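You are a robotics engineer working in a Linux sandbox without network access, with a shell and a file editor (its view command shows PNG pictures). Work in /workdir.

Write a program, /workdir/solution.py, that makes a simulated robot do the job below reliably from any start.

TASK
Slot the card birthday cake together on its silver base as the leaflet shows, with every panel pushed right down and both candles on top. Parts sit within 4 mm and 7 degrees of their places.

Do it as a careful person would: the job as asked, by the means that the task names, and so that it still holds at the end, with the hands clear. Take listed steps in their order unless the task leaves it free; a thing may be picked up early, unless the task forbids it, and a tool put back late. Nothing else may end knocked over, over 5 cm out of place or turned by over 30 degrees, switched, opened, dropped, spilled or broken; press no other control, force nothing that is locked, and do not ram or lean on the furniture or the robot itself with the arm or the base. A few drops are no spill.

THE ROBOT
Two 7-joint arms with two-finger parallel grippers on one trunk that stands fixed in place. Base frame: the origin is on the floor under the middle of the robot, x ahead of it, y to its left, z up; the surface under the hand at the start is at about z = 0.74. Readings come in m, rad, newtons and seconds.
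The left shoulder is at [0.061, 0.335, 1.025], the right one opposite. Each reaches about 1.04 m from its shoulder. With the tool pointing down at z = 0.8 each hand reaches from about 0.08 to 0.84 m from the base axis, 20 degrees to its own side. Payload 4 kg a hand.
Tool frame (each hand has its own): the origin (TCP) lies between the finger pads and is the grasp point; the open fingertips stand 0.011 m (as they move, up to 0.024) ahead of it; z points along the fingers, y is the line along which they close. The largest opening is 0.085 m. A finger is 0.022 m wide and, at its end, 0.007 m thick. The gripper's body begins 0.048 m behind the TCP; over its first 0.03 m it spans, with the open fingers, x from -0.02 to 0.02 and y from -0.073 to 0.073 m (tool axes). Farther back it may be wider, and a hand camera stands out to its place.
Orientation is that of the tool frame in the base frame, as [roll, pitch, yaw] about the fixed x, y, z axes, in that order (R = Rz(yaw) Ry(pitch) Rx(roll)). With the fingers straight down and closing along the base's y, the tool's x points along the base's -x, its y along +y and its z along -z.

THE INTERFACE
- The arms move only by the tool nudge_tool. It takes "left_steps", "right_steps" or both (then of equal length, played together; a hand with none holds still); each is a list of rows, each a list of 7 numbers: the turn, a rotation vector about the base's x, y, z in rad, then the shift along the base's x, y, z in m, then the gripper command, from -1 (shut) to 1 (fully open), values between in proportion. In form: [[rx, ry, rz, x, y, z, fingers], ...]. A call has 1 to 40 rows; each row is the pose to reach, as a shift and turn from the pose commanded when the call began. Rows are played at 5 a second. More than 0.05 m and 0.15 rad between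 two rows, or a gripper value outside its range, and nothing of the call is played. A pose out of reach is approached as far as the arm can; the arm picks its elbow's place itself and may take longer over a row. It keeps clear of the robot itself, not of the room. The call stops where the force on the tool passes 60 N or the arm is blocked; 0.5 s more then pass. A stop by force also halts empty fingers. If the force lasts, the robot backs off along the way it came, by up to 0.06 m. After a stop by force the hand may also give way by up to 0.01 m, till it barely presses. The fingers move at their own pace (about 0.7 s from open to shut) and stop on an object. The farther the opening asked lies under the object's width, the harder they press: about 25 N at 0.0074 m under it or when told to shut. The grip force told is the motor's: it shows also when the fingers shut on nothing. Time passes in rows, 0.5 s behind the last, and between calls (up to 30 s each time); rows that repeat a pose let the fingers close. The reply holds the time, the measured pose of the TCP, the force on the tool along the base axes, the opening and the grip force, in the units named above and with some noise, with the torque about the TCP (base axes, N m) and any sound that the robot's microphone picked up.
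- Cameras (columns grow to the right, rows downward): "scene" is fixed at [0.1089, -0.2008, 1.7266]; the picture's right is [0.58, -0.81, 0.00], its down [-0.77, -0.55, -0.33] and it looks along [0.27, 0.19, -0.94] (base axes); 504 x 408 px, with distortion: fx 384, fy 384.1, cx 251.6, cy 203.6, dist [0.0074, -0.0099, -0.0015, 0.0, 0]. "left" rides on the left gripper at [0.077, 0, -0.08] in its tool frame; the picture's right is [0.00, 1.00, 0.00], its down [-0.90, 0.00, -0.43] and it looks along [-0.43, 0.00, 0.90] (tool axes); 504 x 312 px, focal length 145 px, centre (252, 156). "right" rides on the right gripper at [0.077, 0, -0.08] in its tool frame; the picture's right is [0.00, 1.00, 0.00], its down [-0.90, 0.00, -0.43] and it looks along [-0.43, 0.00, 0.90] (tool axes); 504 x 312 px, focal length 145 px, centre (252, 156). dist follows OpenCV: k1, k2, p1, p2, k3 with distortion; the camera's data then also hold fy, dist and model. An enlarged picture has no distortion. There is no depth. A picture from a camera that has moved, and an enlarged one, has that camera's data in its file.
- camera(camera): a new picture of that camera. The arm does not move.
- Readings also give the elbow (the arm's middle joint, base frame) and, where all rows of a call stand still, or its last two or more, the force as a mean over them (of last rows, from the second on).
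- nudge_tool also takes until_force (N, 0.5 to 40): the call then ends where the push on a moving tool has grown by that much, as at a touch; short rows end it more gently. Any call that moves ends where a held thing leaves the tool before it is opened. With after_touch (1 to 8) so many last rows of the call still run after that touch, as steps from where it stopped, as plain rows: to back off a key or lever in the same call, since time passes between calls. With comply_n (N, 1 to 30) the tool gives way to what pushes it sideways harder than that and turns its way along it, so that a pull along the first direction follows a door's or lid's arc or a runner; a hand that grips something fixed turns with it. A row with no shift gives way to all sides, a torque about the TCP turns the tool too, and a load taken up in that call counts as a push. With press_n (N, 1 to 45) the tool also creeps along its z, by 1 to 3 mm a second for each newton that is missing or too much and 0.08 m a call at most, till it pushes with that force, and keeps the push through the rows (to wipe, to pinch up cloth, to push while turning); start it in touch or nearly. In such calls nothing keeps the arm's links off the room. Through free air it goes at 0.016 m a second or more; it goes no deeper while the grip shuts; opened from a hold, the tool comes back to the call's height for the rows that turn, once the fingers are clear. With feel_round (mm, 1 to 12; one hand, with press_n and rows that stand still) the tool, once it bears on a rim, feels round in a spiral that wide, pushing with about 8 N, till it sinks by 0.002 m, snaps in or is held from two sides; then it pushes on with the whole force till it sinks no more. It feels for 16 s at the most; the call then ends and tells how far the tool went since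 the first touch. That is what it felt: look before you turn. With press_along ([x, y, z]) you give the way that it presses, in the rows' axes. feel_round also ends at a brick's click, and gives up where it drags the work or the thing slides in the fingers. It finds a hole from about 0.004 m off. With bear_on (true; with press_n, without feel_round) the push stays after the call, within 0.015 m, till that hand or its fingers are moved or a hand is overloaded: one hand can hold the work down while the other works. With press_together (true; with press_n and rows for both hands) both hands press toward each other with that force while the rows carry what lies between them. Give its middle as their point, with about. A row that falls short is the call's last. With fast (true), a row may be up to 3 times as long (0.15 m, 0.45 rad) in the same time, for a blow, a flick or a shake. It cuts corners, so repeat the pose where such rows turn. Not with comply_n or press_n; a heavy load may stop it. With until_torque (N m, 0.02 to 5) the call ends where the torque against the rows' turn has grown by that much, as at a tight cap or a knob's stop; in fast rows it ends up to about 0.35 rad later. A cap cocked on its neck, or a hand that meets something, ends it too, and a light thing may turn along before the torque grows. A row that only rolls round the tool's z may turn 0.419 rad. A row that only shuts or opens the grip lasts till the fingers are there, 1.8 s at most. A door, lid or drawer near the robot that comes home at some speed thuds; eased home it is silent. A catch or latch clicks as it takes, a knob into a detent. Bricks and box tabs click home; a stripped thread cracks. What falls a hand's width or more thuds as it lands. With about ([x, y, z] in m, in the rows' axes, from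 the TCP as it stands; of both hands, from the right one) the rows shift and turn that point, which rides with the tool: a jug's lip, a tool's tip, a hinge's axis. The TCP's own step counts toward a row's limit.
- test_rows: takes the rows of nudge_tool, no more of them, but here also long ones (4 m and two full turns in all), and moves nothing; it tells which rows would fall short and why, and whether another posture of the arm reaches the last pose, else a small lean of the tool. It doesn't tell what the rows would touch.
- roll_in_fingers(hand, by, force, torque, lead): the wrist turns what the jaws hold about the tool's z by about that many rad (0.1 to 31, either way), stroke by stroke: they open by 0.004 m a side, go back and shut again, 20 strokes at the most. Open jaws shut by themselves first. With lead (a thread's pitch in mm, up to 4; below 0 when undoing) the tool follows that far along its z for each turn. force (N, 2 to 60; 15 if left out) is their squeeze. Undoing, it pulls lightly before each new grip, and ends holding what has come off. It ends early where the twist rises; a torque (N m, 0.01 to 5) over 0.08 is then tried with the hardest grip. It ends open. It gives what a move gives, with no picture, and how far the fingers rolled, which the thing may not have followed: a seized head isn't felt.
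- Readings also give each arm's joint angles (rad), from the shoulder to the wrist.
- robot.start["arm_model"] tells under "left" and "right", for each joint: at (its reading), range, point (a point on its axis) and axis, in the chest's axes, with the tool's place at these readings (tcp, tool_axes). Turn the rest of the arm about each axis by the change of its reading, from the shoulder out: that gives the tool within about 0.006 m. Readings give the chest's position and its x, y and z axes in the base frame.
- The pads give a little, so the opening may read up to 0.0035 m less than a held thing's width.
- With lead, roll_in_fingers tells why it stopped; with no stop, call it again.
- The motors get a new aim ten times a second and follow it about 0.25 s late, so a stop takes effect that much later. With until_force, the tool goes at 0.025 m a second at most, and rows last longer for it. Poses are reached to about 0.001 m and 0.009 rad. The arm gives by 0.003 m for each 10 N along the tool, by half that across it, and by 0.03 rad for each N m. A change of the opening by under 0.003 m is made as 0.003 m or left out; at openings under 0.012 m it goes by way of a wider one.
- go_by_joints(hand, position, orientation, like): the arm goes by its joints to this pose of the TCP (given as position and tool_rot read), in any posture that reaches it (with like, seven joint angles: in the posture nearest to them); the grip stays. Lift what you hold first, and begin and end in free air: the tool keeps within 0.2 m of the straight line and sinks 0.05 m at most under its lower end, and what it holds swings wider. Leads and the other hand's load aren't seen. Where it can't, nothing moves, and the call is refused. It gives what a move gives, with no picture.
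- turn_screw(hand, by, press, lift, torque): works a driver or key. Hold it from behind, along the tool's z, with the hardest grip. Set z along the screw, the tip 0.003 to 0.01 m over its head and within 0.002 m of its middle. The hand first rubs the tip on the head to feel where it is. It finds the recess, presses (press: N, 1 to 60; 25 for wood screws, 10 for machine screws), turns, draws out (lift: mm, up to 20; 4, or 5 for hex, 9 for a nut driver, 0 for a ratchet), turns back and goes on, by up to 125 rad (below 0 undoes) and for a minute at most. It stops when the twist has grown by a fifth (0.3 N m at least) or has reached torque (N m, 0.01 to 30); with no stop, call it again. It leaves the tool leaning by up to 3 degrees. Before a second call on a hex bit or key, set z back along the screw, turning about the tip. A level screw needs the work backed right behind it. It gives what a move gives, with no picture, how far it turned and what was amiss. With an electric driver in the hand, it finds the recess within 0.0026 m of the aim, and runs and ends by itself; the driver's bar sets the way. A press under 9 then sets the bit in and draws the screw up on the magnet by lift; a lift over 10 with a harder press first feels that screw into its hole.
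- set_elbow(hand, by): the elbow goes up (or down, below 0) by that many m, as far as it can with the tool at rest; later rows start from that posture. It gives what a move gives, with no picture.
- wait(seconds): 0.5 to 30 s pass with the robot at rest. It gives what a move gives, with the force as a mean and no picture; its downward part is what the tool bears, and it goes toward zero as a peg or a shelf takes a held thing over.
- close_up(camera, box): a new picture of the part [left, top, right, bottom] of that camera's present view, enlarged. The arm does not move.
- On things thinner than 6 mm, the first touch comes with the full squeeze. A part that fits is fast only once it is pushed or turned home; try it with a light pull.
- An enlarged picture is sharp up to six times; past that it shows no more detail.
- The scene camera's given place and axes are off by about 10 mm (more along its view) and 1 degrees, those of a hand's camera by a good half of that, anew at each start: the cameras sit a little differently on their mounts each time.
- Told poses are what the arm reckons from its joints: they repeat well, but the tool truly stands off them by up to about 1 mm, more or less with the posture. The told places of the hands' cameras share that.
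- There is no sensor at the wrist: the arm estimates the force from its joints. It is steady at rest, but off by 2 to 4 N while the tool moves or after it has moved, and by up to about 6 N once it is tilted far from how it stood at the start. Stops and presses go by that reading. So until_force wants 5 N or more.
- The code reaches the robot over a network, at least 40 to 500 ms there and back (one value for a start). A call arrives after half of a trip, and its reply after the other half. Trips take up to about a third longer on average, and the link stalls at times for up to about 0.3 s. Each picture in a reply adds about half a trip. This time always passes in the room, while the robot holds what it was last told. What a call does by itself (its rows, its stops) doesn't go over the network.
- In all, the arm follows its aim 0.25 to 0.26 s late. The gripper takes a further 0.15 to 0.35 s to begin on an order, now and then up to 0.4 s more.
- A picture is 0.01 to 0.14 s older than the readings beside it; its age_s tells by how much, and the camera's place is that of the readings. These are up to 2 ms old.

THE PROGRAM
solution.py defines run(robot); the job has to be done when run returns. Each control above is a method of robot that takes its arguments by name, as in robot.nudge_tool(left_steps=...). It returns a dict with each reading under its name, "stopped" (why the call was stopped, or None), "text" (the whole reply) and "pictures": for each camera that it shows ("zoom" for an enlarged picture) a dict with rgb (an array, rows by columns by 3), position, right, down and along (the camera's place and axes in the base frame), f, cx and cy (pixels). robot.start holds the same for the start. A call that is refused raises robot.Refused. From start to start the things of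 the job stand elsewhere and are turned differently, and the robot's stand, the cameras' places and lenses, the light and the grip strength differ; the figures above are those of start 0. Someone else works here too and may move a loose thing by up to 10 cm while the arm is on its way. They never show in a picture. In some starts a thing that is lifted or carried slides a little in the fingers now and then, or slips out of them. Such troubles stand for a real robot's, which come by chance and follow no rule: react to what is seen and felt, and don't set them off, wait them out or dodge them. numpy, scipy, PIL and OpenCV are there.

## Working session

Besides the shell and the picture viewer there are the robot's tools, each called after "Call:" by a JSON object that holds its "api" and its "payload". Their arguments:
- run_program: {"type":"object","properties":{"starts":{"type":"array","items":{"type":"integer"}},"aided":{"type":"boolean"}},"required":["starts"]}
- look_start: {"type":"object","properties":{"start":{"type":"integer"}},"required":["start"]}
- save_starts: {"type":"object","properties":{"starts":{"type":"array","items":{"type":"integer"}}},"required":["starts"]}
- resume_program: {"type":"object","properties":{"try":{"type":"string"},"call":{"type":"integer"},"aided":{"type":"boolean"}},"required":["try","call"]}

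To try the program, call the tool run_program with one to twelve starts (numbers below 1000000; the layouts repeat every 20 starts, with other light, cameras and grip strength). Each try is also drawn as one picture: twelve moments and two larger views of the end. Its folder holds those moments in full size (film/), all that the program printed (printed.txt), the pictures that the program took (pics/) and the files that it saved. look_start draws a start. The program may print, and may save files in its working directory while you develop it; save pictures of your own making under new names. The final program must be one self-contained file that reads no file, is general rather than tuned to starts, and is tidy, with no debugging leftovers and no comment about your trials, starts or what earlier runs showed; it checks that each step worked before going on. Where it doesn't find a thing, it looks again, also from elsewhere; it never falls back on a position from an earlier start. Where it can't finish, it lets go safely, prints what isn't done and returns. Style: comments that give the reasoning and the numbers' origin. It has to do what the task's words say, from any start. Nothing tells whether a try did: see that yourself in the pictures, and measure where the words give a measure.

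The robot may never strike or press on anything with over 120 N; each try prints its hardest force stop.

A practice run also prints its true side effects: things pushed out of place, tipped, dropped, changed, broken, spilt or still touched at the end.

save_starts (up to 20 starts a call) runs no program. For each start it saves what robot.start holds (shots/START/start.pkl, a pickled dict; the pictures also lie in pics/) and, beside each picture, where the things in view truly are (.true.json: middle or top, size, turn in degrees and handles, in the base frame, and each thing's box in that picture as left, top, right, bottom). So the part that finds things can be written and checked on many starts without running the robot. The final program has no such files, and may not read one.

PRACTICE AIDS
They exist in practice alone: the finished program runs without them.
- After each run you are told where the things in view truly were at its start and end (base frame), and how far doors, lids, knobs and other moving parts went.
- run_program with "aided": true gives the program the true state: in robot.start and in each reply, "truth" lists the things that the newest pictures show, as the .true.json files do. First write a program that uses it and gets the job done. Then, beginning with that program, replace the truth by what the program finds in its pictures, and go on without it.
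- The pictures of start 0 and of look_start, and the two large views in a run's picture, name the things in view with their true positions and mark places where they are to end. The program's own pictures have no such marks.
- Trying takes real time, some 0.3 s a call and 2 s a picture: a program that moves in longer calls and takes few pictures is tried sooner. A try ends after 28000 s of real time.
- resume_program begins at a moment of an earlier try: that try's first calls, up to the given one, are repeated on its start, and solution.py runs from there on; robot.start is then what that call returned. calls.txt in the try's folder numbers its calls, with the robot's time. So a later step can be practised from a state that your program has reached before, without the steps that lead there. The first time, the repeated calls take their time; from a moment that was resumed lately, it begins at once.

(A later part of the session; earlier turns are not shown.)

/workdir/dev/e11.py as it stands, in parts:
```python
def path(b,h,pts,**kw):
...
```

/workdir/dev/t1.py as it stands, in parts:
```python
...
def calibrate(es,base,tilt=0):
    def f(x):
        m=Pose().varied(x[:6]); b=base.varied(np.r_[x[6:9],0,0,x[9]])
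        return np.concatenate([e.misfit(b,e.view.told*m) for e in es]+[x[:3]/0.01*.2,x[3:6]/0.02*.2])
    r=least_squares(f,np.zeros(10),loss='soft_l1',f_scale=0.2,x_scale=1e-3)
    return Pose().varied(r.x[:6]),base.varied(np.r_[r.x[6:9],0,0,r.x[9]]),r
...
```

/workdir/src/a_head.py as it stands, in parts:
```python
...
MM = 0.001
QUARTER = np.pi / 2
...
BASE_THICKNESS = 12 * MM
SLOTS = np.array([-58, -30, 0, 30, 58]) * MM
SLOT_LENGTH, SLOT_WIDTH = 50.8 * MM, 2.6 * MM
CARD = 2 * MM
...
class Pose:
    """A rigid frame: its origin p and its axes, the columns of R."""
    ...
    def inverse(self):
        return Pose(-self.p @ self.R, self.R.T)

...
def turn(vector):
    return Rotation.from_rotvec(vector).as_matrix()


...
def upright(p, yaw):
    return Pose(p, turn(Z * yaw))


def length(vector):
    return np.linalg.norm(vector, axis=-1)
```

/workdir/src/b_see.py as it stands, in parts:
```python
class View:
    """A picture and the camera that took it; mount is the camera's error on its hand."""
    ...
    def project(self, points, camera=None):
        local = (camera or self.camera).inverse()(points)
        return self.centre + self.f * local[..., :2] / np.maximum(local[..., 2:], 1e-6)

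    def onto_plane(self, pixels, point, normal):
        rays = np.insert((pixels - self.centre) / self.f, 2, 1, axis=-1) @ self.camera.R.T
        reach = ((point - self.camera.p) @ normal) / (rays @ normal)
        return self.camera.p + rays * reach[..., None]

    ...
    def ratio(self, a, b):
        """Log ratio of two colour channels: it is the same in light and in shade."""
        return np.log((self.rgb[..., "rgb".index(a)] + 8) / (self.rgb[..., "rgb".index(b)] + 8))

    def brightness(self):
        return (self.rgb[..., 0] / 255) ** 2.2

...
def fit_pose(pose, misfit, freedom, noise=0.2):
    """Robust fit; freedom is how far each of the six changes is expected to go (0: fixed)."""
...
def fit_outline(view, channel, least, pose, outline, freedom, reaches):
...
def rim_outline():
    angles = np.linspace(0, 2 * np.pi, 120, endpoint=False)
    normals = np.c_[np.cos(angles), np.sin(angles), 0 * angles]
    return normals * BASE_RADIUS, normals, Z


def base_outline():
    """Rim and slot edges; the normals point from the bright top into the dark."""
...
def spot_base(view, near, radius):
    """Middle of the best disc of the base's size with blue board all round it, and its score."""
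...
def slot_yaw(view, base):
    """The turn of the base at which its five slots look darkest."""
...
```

View /workdir/view/a.png

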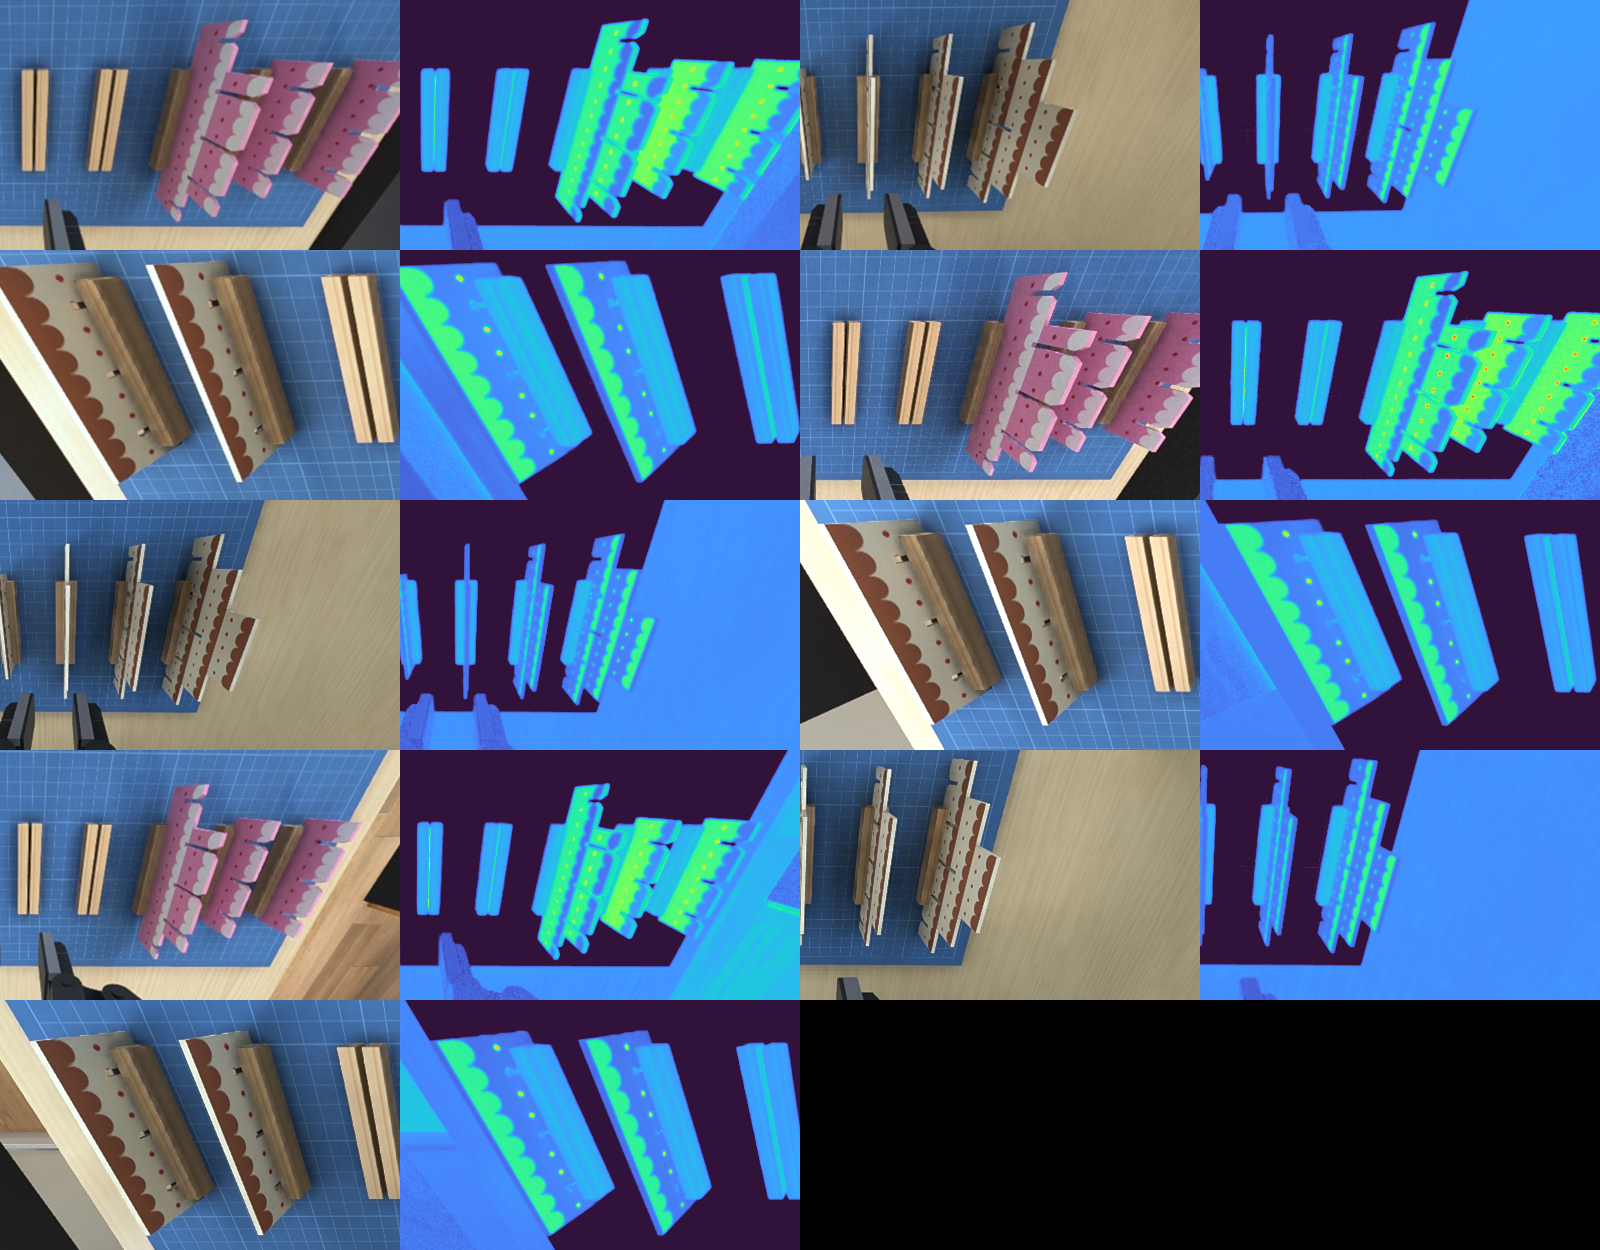

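```bash
cd /workdir; cat > src/c_parts.py <<'EOF'

TIER_TOPS = np.array([34, 62, 88]) * MM
DOT_HEIGHTS = np.array([15.5, 43.5, 69.5]) * MM
DOT_RADIUS = 1.35 * MM
TIERS = {"tall": [(148 * MM, 14), (102 * MM, 10), (50 * MM, 5)],
         "medium": [(135.3 * MM, 13), (82.5 * MM, 8)],
         "low": [(91.9 * MM, 9)]}
TAB = 9 * MM
CANDLE_WIDTH, CANDLE_BODY, CANDLE_HEIGHT = 16 * MM, 38 * MM, 54 * MM


def dot_rows(size, pink):
    widths = np.array([width for width, _ in TIERS[size]])
    slits = SLOTS[abs(SLOTS) < widths[0] / 2]
    slit_ends = np.array([TIER_TOPS[(widths > 2 * abs(x)).sum() - 1] / 2 for x in slits])
    rows = []
    for (width, count), z in zip(TIERS[size], DOT_HEIGHTS):
        xs = (np.arange(count) - (count - 1) / 2) * width / count
        reached = z + DOT_RADIUS > slit_ends if pink else z - DOT_RADIUS < slit_ends
        whole = [x for x in xs if not (abs(x - slits[reached]) < DOT_RADIUS + SLOT_WIDTH / 2).any()]
        rows.append(np.array([[x, 0, z] for x in whole]))
    return rows


def find_dots(view, distance):
    """Pixels of the small red blobs, for dots at about this distance from the camera."""
    sigma = max(1.0, 0.55 * DOT_RADIUS * view.f / distance)
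    red = view.ratio("r", "g")
    smooth, uu, vv, uv, du, dv = (ndimage.gaussian_filter(red, sigma, order=order) for order in
                                  ((0, 0), (0, 2), (2, 0), (1, 1), (0, 1), (1, 0)))
    det = uu * vv - uv ** 2
    blob = np.sqrt(np.maximum(det, 0)) * sigma ** 2 * (uu < 0)
    peak = (smooth == ndimage.maximum_filter(smooth, 2 * int(sigma) + 3)) & (blob > 0.025) & (smooth > 0.2)
    v, u = np.nonzero(peak)
    step = np.c_[(uv * dv - vv * du)[peak], (uv * du - uu * dv)[peak]] / det[peak][:, None]
    keep = np.argsort(-blob[peak])[:250]
    return (np.c_[u, v] + step.clip(-1, 1))[keep]


def match_dots(view, rows, guess, normal, freedom, plausible=lambda pose: True):
    model = np.vstack(rows)
    pixels = find_dots(view, length(guess(model.mean(axis=0)) - view.camera.p))
    if len(pixels) < 5:
        return None
    tree = cKDTree(pixels)
    trials = []
    for row in map(guess, rows):
        along = (row[-1] - row[0]) / length(row[-1] - row[0])
        gaps = length(np.diff(row, axis=0))
        pitch = gaps.min()
        middles = ((row[1:] + row[:-1]) / 2)[gaps < 1.5 * pitch]
        seen = view.onto_plane(pixels, row[0], normal)
        for i, j in np.argwhere(abs(length(seen[:, None] - seen) - pitch) < 0.07 * pitch):
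            way = seen[j] - seen[i]
            R = turn(normal * np.arctan2(np.cross(along, way) @ normal, along @ way))
            trials += [Pose((seen[i] + seen[j]) / 2 - R @ m, R) * guess for m in middles]
    trials = [pose for pose in trials if plausible(pose)]

    def distances(points):
        """To the nearest dot seen, in mm, and which dot that is."""
        px, nearest = tree.query(view.project(points))
        return px * length(points - view.camera.p) / view.f / MM, nearest

    if not trials:
        return None
    near = distances(np.array([pose(model) for pose in trials]))[0]
    best = None
    for k in np.argsort(np.minimum(near, 2.5).sum(axis=1))[:6]:
        pose = trials[k]
        face = model + Y * CARD / 2 * np.sign(pose.inverse()(view.camera.p)[1])
        mm = length(pose.p - view.camera.p) / view.f / MM
        for limit in (2.5, 1.5, 0.8):
            apart, nearest = distances(pose(face))
            hit = apart < limit
            pose = fit_pose(pose, lambda p: (view.project(p(face[hit])) - pixels[nearest[hit]]).ravel() * mm, freedom, 0.1)
        hit = distances(pose(face))[0] < 0.5
        if hit[0] and hit[len(rows[0]) - 1] and hit.mean() > 0.7 and (best is None or hit.sum() > best[0]):
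            best = hit.sum(), pose, distances(pose(face))[0][hit].mean(), len(model), len(pixels)
    return best


def candle_outline(camera_at, low, high):
    """Edges of the teal body between two heights, on the face that makes the silhouette."""
    half = CANDLE_WIDTH / 2
    points, normals = [], []
    for side in (-1, 1):
        for z in np.linspace(low + MM, high - MM, 14):
            points.append([side * half, 0, z])
            normals.append(side * X)
        for x in np.linspace(4.5, 7, 5) * MM:
            if low <= 0:
                points.append([side * x, 0, 0])
                normals.append(-Z)
            if high >= CANDLE_BODY:
                points.append([side * x, 0, CANDLE_BODY])
                normals.append(Z)
    points, normals = np.array(points), np.array(normals)
    edge_shows = ((camera_at - points) * normals).sum(axis=1) > 0
    points[:, 1] = np.where(edge_shows, -1, 1) * np.sign(camera_at[1]) * CARD / 2
    return points, normals, Y


def greenness(view):
    return (view.ratio("g", "r") + view.ratio("g", "b")) / 2
EOF
cat > dev/t4.py <<'EOF'
import sys,glob,pickle,time; sys.path.insert(0,'dev')
exec(open('src/a_head.py').read()+open('src/b_see.py').read()+open('src/c_parts.py').read())
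def load(run,n): return pickle.load(open(f'runs/{run}/{n}.pkl','rb'))
exec('def calibrate'+open('dev/t1.py').read().split("def calibrate")[1].split("if __name__")[0])
def mounts(run):
    M={};Bs={}
    for h in('left','right'):
        es=[]
        for k in range(4):
            p=load(run,f'cal_{h}{k}'); v=View(p)
            if k==0: B=np.array([t['centre'] for t in p['state']['truth'] if t['name'].startswith('slot')][0]); B[2]=.762
            c,score=spot_base(v,B,0.03); pose=Pose(c)
            pose,e=fit_outline(v,v.brightness(),0.04,pose,rim_outline(),[.02,.02,.02,.01,.01,0],[.012,.005,.002])
            pose=pose*upright([0,0,0],slot_yaw(v,pose))
            pose,e=fit_outline(v,v.brightness(),0.04,pose,base_outline(),[.02,.02,.02,.03,.03,.03],[.0028,.0014,.0014]); es.append(e)
        M[h],Bs[h],r=calibrate(es,Pose(B))
    return M,Bs
def tool(st,h): return Pose(st[h+'_position'],Rotation.from_euler('xyz',st[h+'_tool_rot']).as_matrix())
SZ={'t':'tall','m':'medium','l':'low'}
if __name__=='__main__':
  for run in ['012_start5','012_start7','012_start11','012_start12']:
    M,Bs=mounts(run); print(run,'R-L',np.round((Bs['right'].p-Bs['left'].p)*1e3,2))
    for f in sorted(glob.glob(f'runs/{run}/*_pre.pkl')):
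        n=f.split('/')[-1][:4]
        if n[2]=='c': continue
        pink=n[3]=='p'; h='left' if pink else 'right'; o='right' if pink else 'left'; size=SZ[n[2]]; H=TIER_TOPS[len(TIERS[size])-1]; tab=TAB*pink
        rows=dot_rows(size,pink); p=load(run,n+'_pre'); v=View(p,M[h]); t0=time.time()
        T=[t for t in p['state']['truth'] if t['name'].startswith(size+(' pink' if pink else ' cream')) and abs(t['centre'][1]-Bs[h].p[1])>0.2]
        c=max(T,key=lambda t:t['centre'][0])['centre']
        g=upright([c[0],c[1],Bs[h].p[2]-BASE_THICKNESS+tab],QUARTER)
        r=match_dots(v,rows,g,Z,[.003,.003,.001,.02,.01,.05],lambda q:length(q.p-g.p)<0.03)
        s='none'
        if r: s='%s yaw %.3f tilt %s hit %d/%d of %d %.2f'%(np.round((r[1]([0,0,(H-tab)/2])-c)*1e3,1),np.sin(r[1].yaw-QUARTER),np.round(r[1].R[:2,2],3),r[0],r[3],r[4],r[2])
        s2=''
        try:
            p=load(run,n+'_obs'); v=View(p,M[o]); tl=tool(p['state'],h)
            t=min(p['state']['truth'],key=lambda t:length(t['centre']-tl.p)); c=np.array(t['centre'])
            g=upright([c[0]+0.002,tl.p[1],c[2]-(H-tab)/2+0.003],0)
            r=match_dots(v,rows,g,Y,[.01,.001,.01,.005,.1,.005],lambda q:length(q.p-g.p)<0.03 and q.R[2,2]>0.9)
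            s2='none'
            if r: s2='%s tilt %.1f(%d) hit %d/%d of %d %.2f'%(np.round((r[1]([0,0,(H-tab)/2])-c)*1e3,1),np.degrees(r[1].R[0,2]),t['tilt'],r[0],r[3],r[4],r[2])
        except FileNotFoundError: pass
        print(' ',n,s,'|',s2,'%.2fs'%(time.time()-t0))
EOF
python dev/t4.py
```

```text
012_start5 R-L [-0.53 -0.21 -0.78]
  01tp [-0.7 -0.6  1.1] yaw -0.000 tilt [0.018 0.001] hit 28/28 of 88 0.10 | [-0.4 -0.3 -0.2] tilt 0.1(0) hit 28/28 of 33 0.05 0.27s
  02mp [-0.9 -0.3  1. ] yaw 0.000 tilt [0.021 0.001] hit 21/21 of 57 0.08 | [-0.2 -0.2  0. ] tilt 0.1(0) hit 21/21 of 35 0.03 0.25s
  03mp [-0.4 -0.2  1.1] yaw 0.001 tilt [0.014 0.001] hit 21/21 of 50 0.08 | [-0.3 -0.5 -0.3] tilt 0.0(0) hit 21/21 of 26 0.03 0.22s
  04lp [ 0.2 -0.6  1.2] yaw 0.002 tilt [-0.001  0.001] hit 9/9 of 22 0.04 | [-0.8 -1.4  0.8] tilt -0.2(0) hit 9/9 of 28 0.04 0.22s
  05lp [ 0.  -0.7  1.1] yaw -0.001 tilt [-0.001  0.   ] hit 9/9 of 9 0.04 | [-0.5 -0.9 -0.2] tilt -0.2(0) hit 9/9 of 12 0.04 0.27s
  06tc none | [ 0.3 -0.7  1.1] tilt -0.0(0) hit 26/27 of 31 0.07 0.27s
  07mc none | [-0.3 -1.8  0.9] tilt 0.1(0) hit 18/18 of 29 0.03 0.22s
  08mc none | [-0.4 -0.9  0.6] tilt -0.2(0) hit 14/18 of 19 0.03 0.25s
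  09lc [-0.  -0.7  0.3] yaw -0.000 tilt [-0.001  0.001] hit 6/6 of 15 0.04 | [-0.2 -1.   0.2] tilt -0.0(0) hit 6/6 of 23 0.02 0.23s
  10lc [ 0.2 -0.6  0.3] yaw -0.000 tilt [-0.001 -0.   ] hit 6/6 of 8 0.03 | [-0.3 -0.9  0.2] tilt -0.3(0) hit 6/6 of 9 0.01 0.21s
012_start7 R-L [-0.61  0.03 -0.22]
  01tp [ 0.1 -0.3  0.5] yaw 0.002 tilt [0.02  0.002] hit 28/28 of 63 0.13 | [-0.6 -0.5  0.2] tilt 0.2(0) hit 28/28 of 34 0.06 0.24s
  02mp [-0.2 -0.1  1. ] yaw 0.001 tilt [0.022 0.002] hit 21/21 of 49 0.07 | [ 0.1 -0.9  0.5] tilt 0.1(0) hit 21/21 of 25 0.03 0.22s
  03mp [0.4 0.1 1. ] yaw -0.001 tilt [0.015 0.002] hit 21/21 of 66 0.10 | [ 0.1 -0.1 -0. ] tilt -0.4(0) hit 21/21 of 29 0.03 0.22s
  04lp [ 0.7 -0.1  1. ] yaw 0.001 tilt [-0.001  0.001] hit 9/9 of 24 0.06 | [-0.6 -0.4  0.3] tilt -0.2(0) hit 9/9 of 11 0.03 0.20s
  05lp [ 0.8 -0.1  1.1] yaw 0.003 tilt [-0.001  0.005] hit 9/9 of 19 0.06 | [-0.3 -0.8  0.2] tilt -0.3(0) hit 9/9 of 13 0.03 0.20s
  06tc none | [ 0.7 -0.1 -0.2] tilt -0.2(0) hit 21/27 of 24 0.05 0.22s
  07mc none | [ 0.7 -0.4  0.3] tilt -0.3(0) hit 18/18 of 30 0.03 0.23s
  08mc none | [ 1.  -0.3  0.5] tilt 0.1(0) hit 14/18 of 21 0.03 0.23s
  09lc [0.5 0.1 0.3] yaw 0.004 tilt [-0.001 -0.001] hit 6/6 of 15 0.02 | [ 1.  -0.2  0.1] tilt -0.4(0) hit 6/6 of 21 0.01 0.23s
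  10lc [0.5 0.2 0.4] yaw 0.005 tilt [-0.001  0.   ] hit 6/6 of 20 0.02 | [ 0.8 -0.6  0.2] tilt -0.3(0) hit 6/6 of 11 0.01 0.21s
012_start11 R-L [-0.22 -0.48  0.28]
  01tp [-1.4  1.1  1. ] yaw -0.001 tilt [ 0.018 -0.001] hit 28/28 of 74 0.13 | [-0.8  0.9  0.7] tilt 0.1(0) hit 28/28 of 33 0.06 0.27s
  02mp [-1.3  1.   0.5] yaw -0.002 tilt [ 0.024 -0.001] hit 21/21 of 66 0.09 | [-0.5  0.7  0.2] tilt 0.3(0) hit 21/21 of 30 0.03 0.27s
  03mp [-0.8  1.1  1.3] yaw -0.003 tilt [ 0.017 -0.001] hit 21/21 of 84 0.08 | [-0.4  0.3  0.7] tilt -0.4(1) hit 21/21 of 28 0.03 0.24s
  04lp [-0.5  0.6  1.2] yaw -0.003 tilt [-0.001 -0.001] hit 9/9 of 50 0.07 | [-0.9  1.   0.7] tilt 0.3(0) hit 9/9 of 16 0.03 0.21s
  05lp [-0.4  0.6  1.3] yaw 0.003 tilt [-0.    -0.001] hit 9/9 of 31 0.10 | [-1.1  0.4  0.8] tilt -0.2(0) hit 9/9 of 15 0.03 0.21s
  06tc none | [-0.4  1.1  0.4] tilt -2.3(2) hit 25/27 of 32 0.06 0.24s
  07mc none | [-0.6 -0.1  0.4] tilt 0.3(0) hit 18/18 of 36 0.04 0.21s
  08mc none | [-0.8  1.2  0.1] tilt -3.6(4) hit 18/18 of 41 0.03 0.19s
  09lc [-0.1  1.1  0.9] yaw 0.001 tilt [-0.001 -0.   ] hit 6/6 of 13 0.03 |  0.10s
012_start12 R-L [-0.76  0.81  0.39]
  01tp [-0.8 -0.2  0.3] yaw 0.001 tilt [ 0.016 -0.004] hit 27/28 of 60 0.12 | [-0.5  0.1  0.9] tilt -0.1(0) hit 28/28 of 33 0.06 0.23s
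  02mp [-0.9 -0.3  0.2] yaw 0.001 tilt [ 0.02  -0.005] hit 21/21 of 55 0.06 | [-0.7  0.1  1. ] tilt 0.1(0) hit 21/21 of 24 0.03 0.24s
  03mp [ 0.4 -0.5  0.3] yaw 0.001 tilt [ 0.014 -0.004] hit 21/21 of 64 0.07 | [-1.1 -0.1  0.4] tilt -0.4(1) hit 21/21 of 29 0.03 0.21s
  04lp [-0.2 -0.3  0.4] yaw -0.002 tilt [-0.001 -0.003] hit 9/9 of 22 0.08 | [-0.9  0.2  1.3] tilt -0.2(0) hit 9/9 of 12 0.05 0.20s
  05lp [-0.3 -0.5  0.3] yaw -0.000 tilt [-0.001 -0.005] hit 9/9 of 11 0.04 | [-1.3  0.   1.1] tilt -0.0(0) hit 9/9 of 14 0.04 0.19s
  06tc none | [-0.6 -0.  -0. ] tilt -0.1(0) hit 19/27 of 24 0.06 0.21s
  07mc none | [-0.8 -0.9 -0.3] tilt -0.1(0) hit 16/18 of 31 0.05 0.22s
  08mc none | [-0.1 -1.4 -0.5] tilt -0.2(0) hit 14/18 of 20 0.03 0.22s
  09lc [-0.7  0.1 -0. ] yaw 0.002 tilt [-0.001 -0.002] hit 6/6 of 12 0.02 | [-0.6  0.3  0. ] tilt -2.2(2) hit 6/6 of 19 0.01 0.17s
  10lc [-0.4 -0.1  0.3] yaw -0.001 tilt [-0.001 -0.002] hit 6/6 of 6 0.04 | none 0.10s
```

```bash
cd /workdir && ls -la . src dev runs | head -100 && cat src/a_head.py src/b_see.py src/c_parts.py
```

```text
.:
total 48
drwxr-xr-x  9 agent agent  4096 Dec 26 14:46 .
drwxr-xr-x 22 root  root   4096 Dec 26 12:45 ..
drwxr-xr-x  2 agent agent  4096 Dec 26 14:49 dev
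drwxr-xr-x  2 agent agent  4096 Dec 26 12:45 pics
drwxr-xr-x 21 agent agent  4096 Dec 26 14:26 runs
drwxr-xr-x 22 agent agent  4096 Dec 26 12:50 shots
-rw-r--r--  1 agent agent 11811 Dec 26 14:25 solution.py
drwxr-xr-x  2 agent agent  4096 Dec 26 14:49 src
drwxr-xr-x  3 agent agent  4096 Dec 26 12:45 start0
drwxr-xr-x  2 agent agent  4096 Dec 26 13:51 view

dev:
total 108
drwxr-xr-x 2 agent agent 4096 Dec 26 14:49 .
drwxr-xr-x 9 agent agent 4096 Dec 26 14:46 ..
-rw-r--r-- 1 agent agent  825 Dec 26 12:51 e1.py
-rw-r--r-- 1 agent agent  782 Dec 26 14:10 e10.py
-rw-r--r-- 1 agent agent 8968 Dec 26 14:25 e11.py
-rw-r--r-- 1 agent agent  502 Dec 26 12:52 e2.py
-rw-r--r-- 1 agent agent 2383 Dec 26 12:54 e3.py
-rw-r--r-- 1 agent agent 2950 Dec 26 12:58 e4.py
-rw-r--r-- 1 agent agent 1988 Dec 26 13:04 e5.py
-rw-r--r-- 1 agent agent 1284 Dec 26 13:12 e6.py
-rw-r--r-- 1 agent agent 1130 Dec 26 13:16 e7.py
-rw-r--r-- 1 agent agent 4403 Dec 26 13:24 e8.py
-rw-r--r-- 1 agent agent 5054 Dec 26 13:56 e9.py
-rw-r--r-- 1 agent agent 1140 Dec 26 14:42 kin.py
-rw-r--r-- 1 agent agent 2843 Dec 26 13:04 lib0.py
-rw-r--r-- 1 agent agent 1672 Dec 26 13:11 rect.py
-rw-r--r-- 1 agent agent 1753 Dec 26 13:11 rect2.py
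-rw-r--r-- 1 agent agent 2093 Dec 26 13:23 rect3.py
-rw-r--r-- 1 agent agent  568 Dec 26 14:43 sheet.py
-rw-r--r-- 1 agent agent 1941 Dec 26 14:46 t1.py
-rw-r--r-- 1 agent agent 1374 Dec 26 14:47 t2.py
-rw-r--r-- 1 agent agent  442 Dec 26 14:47 t3.py
-rw-r--r-- 1 agent agent 2885 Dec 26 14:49 t4.py

runs:
total 84
drwxr-xr-x 21 agent agent 4096 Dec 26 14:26 .
drwxr-xr-x  9 agent agent 4096 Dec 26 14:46 ..
drwxr-xr-x  4 agent agent 4096 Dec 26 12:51 002_start1
drwxr-xr-x  4 agent agent 4096 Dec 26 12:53 003_start1
drwxr-xr-x  4 agent agent 4096 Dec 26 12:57 004_start1
drwxr-xr-x  4 agent agent 4096 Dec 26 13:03 005_start1
drwxr-xr-x  4 agent agent 4096 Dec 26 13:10 006_start1
drwxr-xr-x  4 agent agent 4096 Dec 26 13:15 007_start1
drwxr-xr-x  4 agent agent 4096 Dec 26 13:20 008_start1
drwxr-xr-x  4 agent agent 4096 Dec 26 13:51 009_start1
drwxr-xr-x  4 agent agent 4096 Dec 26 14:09 010_start0
drwxr-xr-x  4 agent agent 4096 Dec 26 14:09 010_start2
drwxr-xr-x  4 agent agent 4096 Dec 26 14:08 010_start3
drwxr-xr-x  4 agent agent 4096 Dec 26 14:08 010_start4
drwxr-xr-x  4 agent agent 4096 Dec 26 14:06 010_start5
drwxr-xr-x  4 agent agent 4096 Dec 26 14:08 010_start6
drwxr-xr-x  4 agent agent 4096 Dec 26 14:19 011_start5
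drwxr-xr-x  4 agent agent 4096 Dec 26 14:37 012_start11
drwxr-xr-x  4 agent agent 4096 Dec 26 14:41 012_start12
drwxr-xr-x  4 agent agent 4096 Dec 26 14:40 012_start5
drwxr-xr-x  4 agent agent 4096 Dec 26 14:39 012_start7

src:
total 28
drwxr-xr-x 2 agent agent 4096 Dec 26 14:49 .
drwxr-xr-x 9 agent agent 4096 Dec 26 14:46 ..
-rw-r--r-- 1 agent agent 1573 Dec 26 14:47 a_head.py
-rw-r--r-- 1 agent agent 6142 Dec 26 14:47 b_see.py
-rw-r--r-- 1 agent agent 4749 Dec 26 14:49 c_parts.py
"""Slot the card birthday cake together on its silver base."""
from dataclasses import dataclass

import cv2
import numpy as np
from scipy import ndimage
from scipy.optimize import least_squares
from scipy.spatial import cKDTree
from scipy.spatial.transform import Rotation

MM = 0.001
QUARTER = np.pi / 2
X, Y, Z = np.eye(3)

BASE_RADIUS = 85 * MM
BASE_THICKNESS = 12 * MM
SLOTS = np.array([-58, -30, 0, 30, 58]) * MM
SLOT_LENGTH, SLOT_WIDTH = 50.8 * MM, 2.6 * MM
CARD = 2 * MM
BASE_TOP_GUESS = 0.762


class Pose:
    """A rigid frame: its origin p and its axes, the columns of R."""

    def __init__(self, p=(0, 0, 0), R=np.eye(3)):
        self.p, self.R = np.array(p, float), np.array(R, float)

    def __mul__(self, other):
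        return Pose(self(other.p), self.R @ other.R)

    def __call__(self, points):
        return np.asarray(points) @ self.R.T + self.p

    def inverse(self):
        return Pose(-self.p @ self.R, self.R.T)

    def shifted(self, by):
        return Pose(self.p + by, self.R)

    def varied(self, change):
        """This frame shifted by change[:3] and turned by change[3:], both in its own axes."""
        return self * Pose(change[:3], turn(change[3:]))

    @property
    def yaw(self):
        return np.arctan2(self.R[1, 0], self.R[0, 0])


def turn(vector):
    return Rotation.from_rotvec(vector).as_matrix()


def turn_between(R_from, R_to):
    return Rotation.from_matrix(R_to @ R_from.T).as_rotvec()


def upright(p, yaw):
    return Pose(p, turn(Z * yaw))


def length(vector):
    return np.linalg.norm(vector, axis=-1)


class View:
    """A picture and the camera that took it; mount is the camera's error on its hand."""

    def __init__(self, picture, mount=Pose()):
        axes = np.array([picture[k] for k in ("right", "down", "along")], float).T
        self.told = Pose(picture["position"], Rotation.from_matrix(axes).as_matrix())
        self.camera = self.told * mount
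        self.f = picture["f"]
        self.centre = np.array([picture["cx"], picture["cy"]]) - 0.5    # in pixel indices
        self.rgb = np.asarray(picture["rgb"], np.float32)

    def project(self, points, camera=None):
        local = (camera or self.camera).inverse()(points)
        return self.centre + self.f * local[..., :2] / np.maximum(local[..., 2:], 1e-6)

    def onto_plane(self, pixels, point, normal):
        rays = np.insert((pixels - self.centre) / self.f, 2, 1, axis=-1) @ self.camera.R.T
        reach = ((point - self.camera.p) @ normal) / (rays @ normal)
        return self.camera.p + rays * reach[..., None]

    def sample(self, channel, points):
        """The channel's values where these points show; NaN outside the picture."""
        u, v = np.moveaxis(self.project(points), -1, 0)
        return ndimage.map_coordinates(channel, [v, u], order=1, cval=np.nan)

    def ratio(self, a, b):
        """Log ratio of two colour channels: it is the same in light and in shade."""
        return np.log((self.rgb[..., "rgb".index(a)] + 8) / (self.rgb[..., "rgb".index(b)] + 8))

    def brightness(self):
        return (self.rgb[..., 0] / 255) ** 2.2

    def board(self):
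        """1 on the blue board, 0 on everything else."""
        return np.clip((self.ratio("b", "r") - 0.4) / 0.25, 0, 1)


def find_edges(view, channel, points, normals, reach, least):
    steps = np.linspace(-reach, reach, 41)
    profiles = view.sample(channel, points[:, None] + normals[:, None] * steps[:, None])
    width = max(1.5, 0.4 * MM / (steps[1] - steps[0]))
    fall = -ndimage.gaussian_filter1d(profiles, width, axis=1, order=1, mode="nearest") * width * 2.5
    seen = np.isfinite(fall).all(axis=1)
    fall = np.nan_to_num(fall)
    best = fall.argmax(axis=1)
    seen &= (best > 0) & (best < len(steps) - 1) & (fall.max(axis=1) > least)
    rows, best = np.flatnonzero(seen), best[seen]
    a, b, c = (fall[rows, best + k] for k in (-1, 0, 1))
    offset = steps[best] + (steps[1] - steps[0]) * 0.5 * (a - c) / (a - 2 * b + c - 1e-9)
    return rows, view.project(points[rows] + normals[rows] * offset[:, None])


@dataclass
class Edges:
    """Edge points of a flat thing (in its own frame) and the pixels where they were seen."""
    view: View
    points: np.ndarray
    normals: np.ndarray
    face: np.ndarray
    pixels: np.ndarray

    def misfit(self, pose, camera=None):
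        """How far each edge lies from where the pose puts it, in mm."""
        camera = pose.inverse() * (camera or self.view.camera)
        rays = np.insert((self.pixels - self.view.centre) / self.view.f, 2, 1, axis=-1) @ camera.R.T
        reach = ((self.points - camera.p) @ self.face) / (rays @ self.face)
        return ((camera.p + rays * reach[:, None] - self.points) * self.normals).sum(axis=1) / MM


def fit_pose(pose, misfit, freedom, noise=0.2):
    """Robust fit; freedom is how far each of the six changes is expected to go (0: fixed)."""
    free = np.flatnonzero(freedom)
    scale = np.asarray(freedom, float)[free]

    def varied(x):
        change = np.zeros(6)
        change[free] = x * scale
        return pose.varied(change)

    fit = least_squares(lambda x: np.r_[misfit(varied(x)), noise * x], np.zeros(len(free)),
                        loss="soft_l1", f_scale=noise)
    return varied(fit.x)


def fit_outline(view, channel, least, pose, outline, freedom, reaches):
    points, normals, face = outline
    edges = None
    for reach in reaches:
        rows, pixels = find_edges(view, channel, pose(points), normals @ pose.R.T, reach, least)
        edges = Edges(view, points[rows], normals[rows], face, pixels)
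        if len(rows) >= 8:
            pose = fit_pose(pose, edges.misfit, freedom)
    return pose, edges


def rim_outline():
    angles = np.linspace(0, 2 * np.pi, 120, endpoint=False)
    normals = np.c_[np.cos(angles), np.sin(angles), 0 * angles]
    return normals * BASE_RADIUS, normals, Z


def base_outline():
    """Rim and slot edges; the normals point from the bright top into the dark."""
    points, normals, _ = map(list, rim_outline())
    for x in SLOTS:
        for side in (-1, 1):
            for y in np.linspace(-0.42, 0.42, 8) * SLOT_LENGTH:
                points.append([x + side * SLOT_WIDTH / 2, y, 0])
                normals.append(-side * X)
            points.append([x, side * SLOT_LENGTH / 2, 0])
            normals.append(-side * Y)
    return np.array(points), np.array(normals), Z


def grid(centre, half, step):
    ticks = np.arange(-half, half + step / 2, step)
    return np.asarray(centre) + ticks[:, None, None] * X + ticks[None, :, None] * Y


def spot_base(view, near, radius):
    """Middle of the best disc of the base's size with blue board all round it, and its score."""
    step = 2 * MM
    places = grid(near, radius + BASE_RADIUS + 0.02, step)
    board = np.nan_to_num(view.sample(view.board(), places), nan=0.5).astype(np.float32)
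    r = length(grid([0, 0, 0], BASE_RADIUS + 0.02, step)) - BASE_RADIUS
    outer, inner = (r > 0.002) & (r < 0.016), (r < -0.002) & (r > -0.016)
    score = cv2.filter2D(board, -1, (outer / outer.sum() - inner / inner.sum()).astype(np.float32))
    best = np.unravel_index(score.argmax(), score.shape)
    return places[best], score[best]


def slot_yaw(view, base):
    """The turn of the base at which its five slots look darkest."""
    along = np.linspace(-0.4, 0.4, 9) * SLOT_LENGTH
    lines = (SLOTS[:, None, None] * X + along[:, None] * Y).reshape(-1, 3)
    blurred = ndimage.minimum_filter(view.brightness(), 5)
    yaws = np.radians(np.arange(-90, 90))
    dark = [np.nanmean(view.sample(blurred, (base * upright([0, 0, 0], yaw))(lines))) for yaw in yaws]
    return yaws[np.argmin(ndimage.gaussian_filter1d(dark, 1.5, mode="wrap"))]

TIER_TOPS = np.array([34, 62, 88]) * MM
DOT_HEIGHTS = np.array([15.5, 43.5, 69.5]) * MM
DOT_RADIUS = 1.35 * MM
TIERS = {"tall": [(148 * MM, 14), (102 * MM, 10), (50 * MM, 5)],
         "medium": [(135.3 * MM, 13), (82.5 * MM, 8)],
         "low": [(91.9 * MM, 9)]}
TAB = 9 * MM
CANDLE_WIDTH, CANDLE_BODY, CANDLE_HEIGHT = 16 * MM, 38 * MM, 54 * MM


def dot_rows(size, pink):
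    widths = np.array([width for width, _ in TIERS[size]])
    slits = SLOTS[abs(SLOTS) < widths[0] / 2]
    slit_ends = np.array([TIER_TOPS[(widths > 2 * abs(x)).sum() - 1] / 2 for x in slits])
    rows = []
    for (width, count), z in zip(TIERS[size], DOT_HEIGHTS):
        xs = (np.arange(count) - (count - 1) / 2) * width / count
        reached = z + DOT_RADIUS > slit_ends if pink else z - DOT_RADIUS < slit_ends
        whole = [x for x in xs if not (abs(x - slits[reached]) < DOT_RADIUS + SLOT_WIDTH / 2).any()]
        rows.append(np.array([[x, 0, z] for x in whole]))
    return rows


def find_dots(view, distance):
    """Pixels of the small red blobs, for dots at about this distance from the camera."""
    sigma = max(1.0, 0.55 * DOT_RADIUS * view.f / distance)
    red = view.ratio("r", "g")
    smooth, uu, vv, uv, du, dv = (ndimage.gaussian_filter(red, sigma, order=order) for order in
                                  ((0, 0), (0, 2), (2, 0), (1, 1), (0, 1), (1, 0)))
    det = uu * vv - uv ** 2
    blob = np.sqrt(np.maximum(det, 0)) * sigma ** 2 * (uu < 0)
    peak = (smooth == ndimage.maximum_filter(smooth, 2 * int(sigma) + 3)) & (blob > 0.025) & (smooth > 0.2)
    v, u = np.nonzero(peak)
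    step = np.c_[(uv * dv - vv * du)[peak], (uv * du - uu * dv)[peak]] / det[peak][:, None]
    keep = np.argsort(-blob[peak])[:250]
    return (np.c_[u, v] + step.clip(-1, 1))[keep]


def match_dots(view, rows, guess, normal, freedom, plausible=lambda pose: True):
    model = np.vstack(rows)
    pixels = find_dots(view, length(guess(model.mean(axis=0)) - view.camera.p))
    if len(pixels) < 5:
        return None
    tree = cKDTree(pixels)
    trials = []
    for row in map(guess, rows):
        along = (row[-1] - row[0]) / length(row[-1] - row[0])
        gaps = length(np.diff(row, axis=0))
        pitch = gaps.min()
        middles = ((row[1:] + row[:-1]) / 2)[gaps < 1.5 * pitch]
        seen = view.onto_plane(pixels, row[0], normal)
        for i, j in np.argwhere(abs(length(seen[:, None] - seen) - pitch) < 0.07 * pitch):
            way = seen[j] - seen[i]
            R = turn(normal * np.arctan2(np.cross(along, way) @ normal, along @ way))
            trials += [Pose((seen[i] + seen[j]) / 2 - R @ m, R) * guess for m in middles]
    trials = [pose for pose in trials if plausible(pose)]

    def distances(points):
        """To the nearest dot seen, in mm, and which dot that is."""
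        px, nearest = tree.query(view.project(points))
        return px * length(points - view.camera.p) / view.f / MM, nearest

    if not trials:
        return None
    near = distances(np.array([pose(model) for pose in trials]))[0]
    best = None
    for k in np.argsort(np.minimum(near, 2.5).sum(axis=1))[:6]:
        pose = trials[k]
        face = model + Y * CARD / 2 * np.sign(pose.inverse()(view.camera.p)[1])
        mm = length(pose.p - view.camera.p) / view.f / MM
        for limit in (2.5, 1.5, 0.8):
            apart, nearest = distances(pose(face))
            hit = apart < limit
            pose = fit_pose(pose, lambda p: (view.project(p(face[hit])) - pixels[nearest[hit]]).ravel() * mm, freedom, 0.1)
        hit = distances(pose(face))[0] < 0.5
        if hit[0] and hit[len(rows[0]) - 1] and hit.mean() > 0.7 and (best is None or hit.sum() > best[0]):
            best = hit.sum(), pose, distances(pose(face))[0][hit].mean(), len(model), len(pixels)
    return best


def candle_outline(camera_at, low, high):
    """Edges of the teal body between two heights, on the face that makes the silhouette."""
    half = CANDLE_WIDTH / 2
    points, normals = [], []
    for side in (-1, 1):
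        for z in np.linspace(low + MM, high - MM, 14):
            points.append([side * half, 0, z])
            normals.append(side * X)
        for x in np.linspace(4.5, 7, 5) * MM:
            if low <= 0:
                points.append([side * x, 0, 0])
                normals.append(-Z)
            if high >= CANDLE_BODY:
                points.append([side * x, 0, CANDLE_BODY])
                normals.append(Z)
    points, normals = np.array(points), np.array(normals)
    edge_shows = ((camera_at - points) * normals).sum(axis=1) > 0
    points[:, 1] = np.where(edge_shows, -1, 1) * np.sign(camera_at[1]) * CARD / 2
    return points, normals, Y


def greenness(view):
    return (view.ratio("g", "r") + view.ratio("g", "b")) / 2
```

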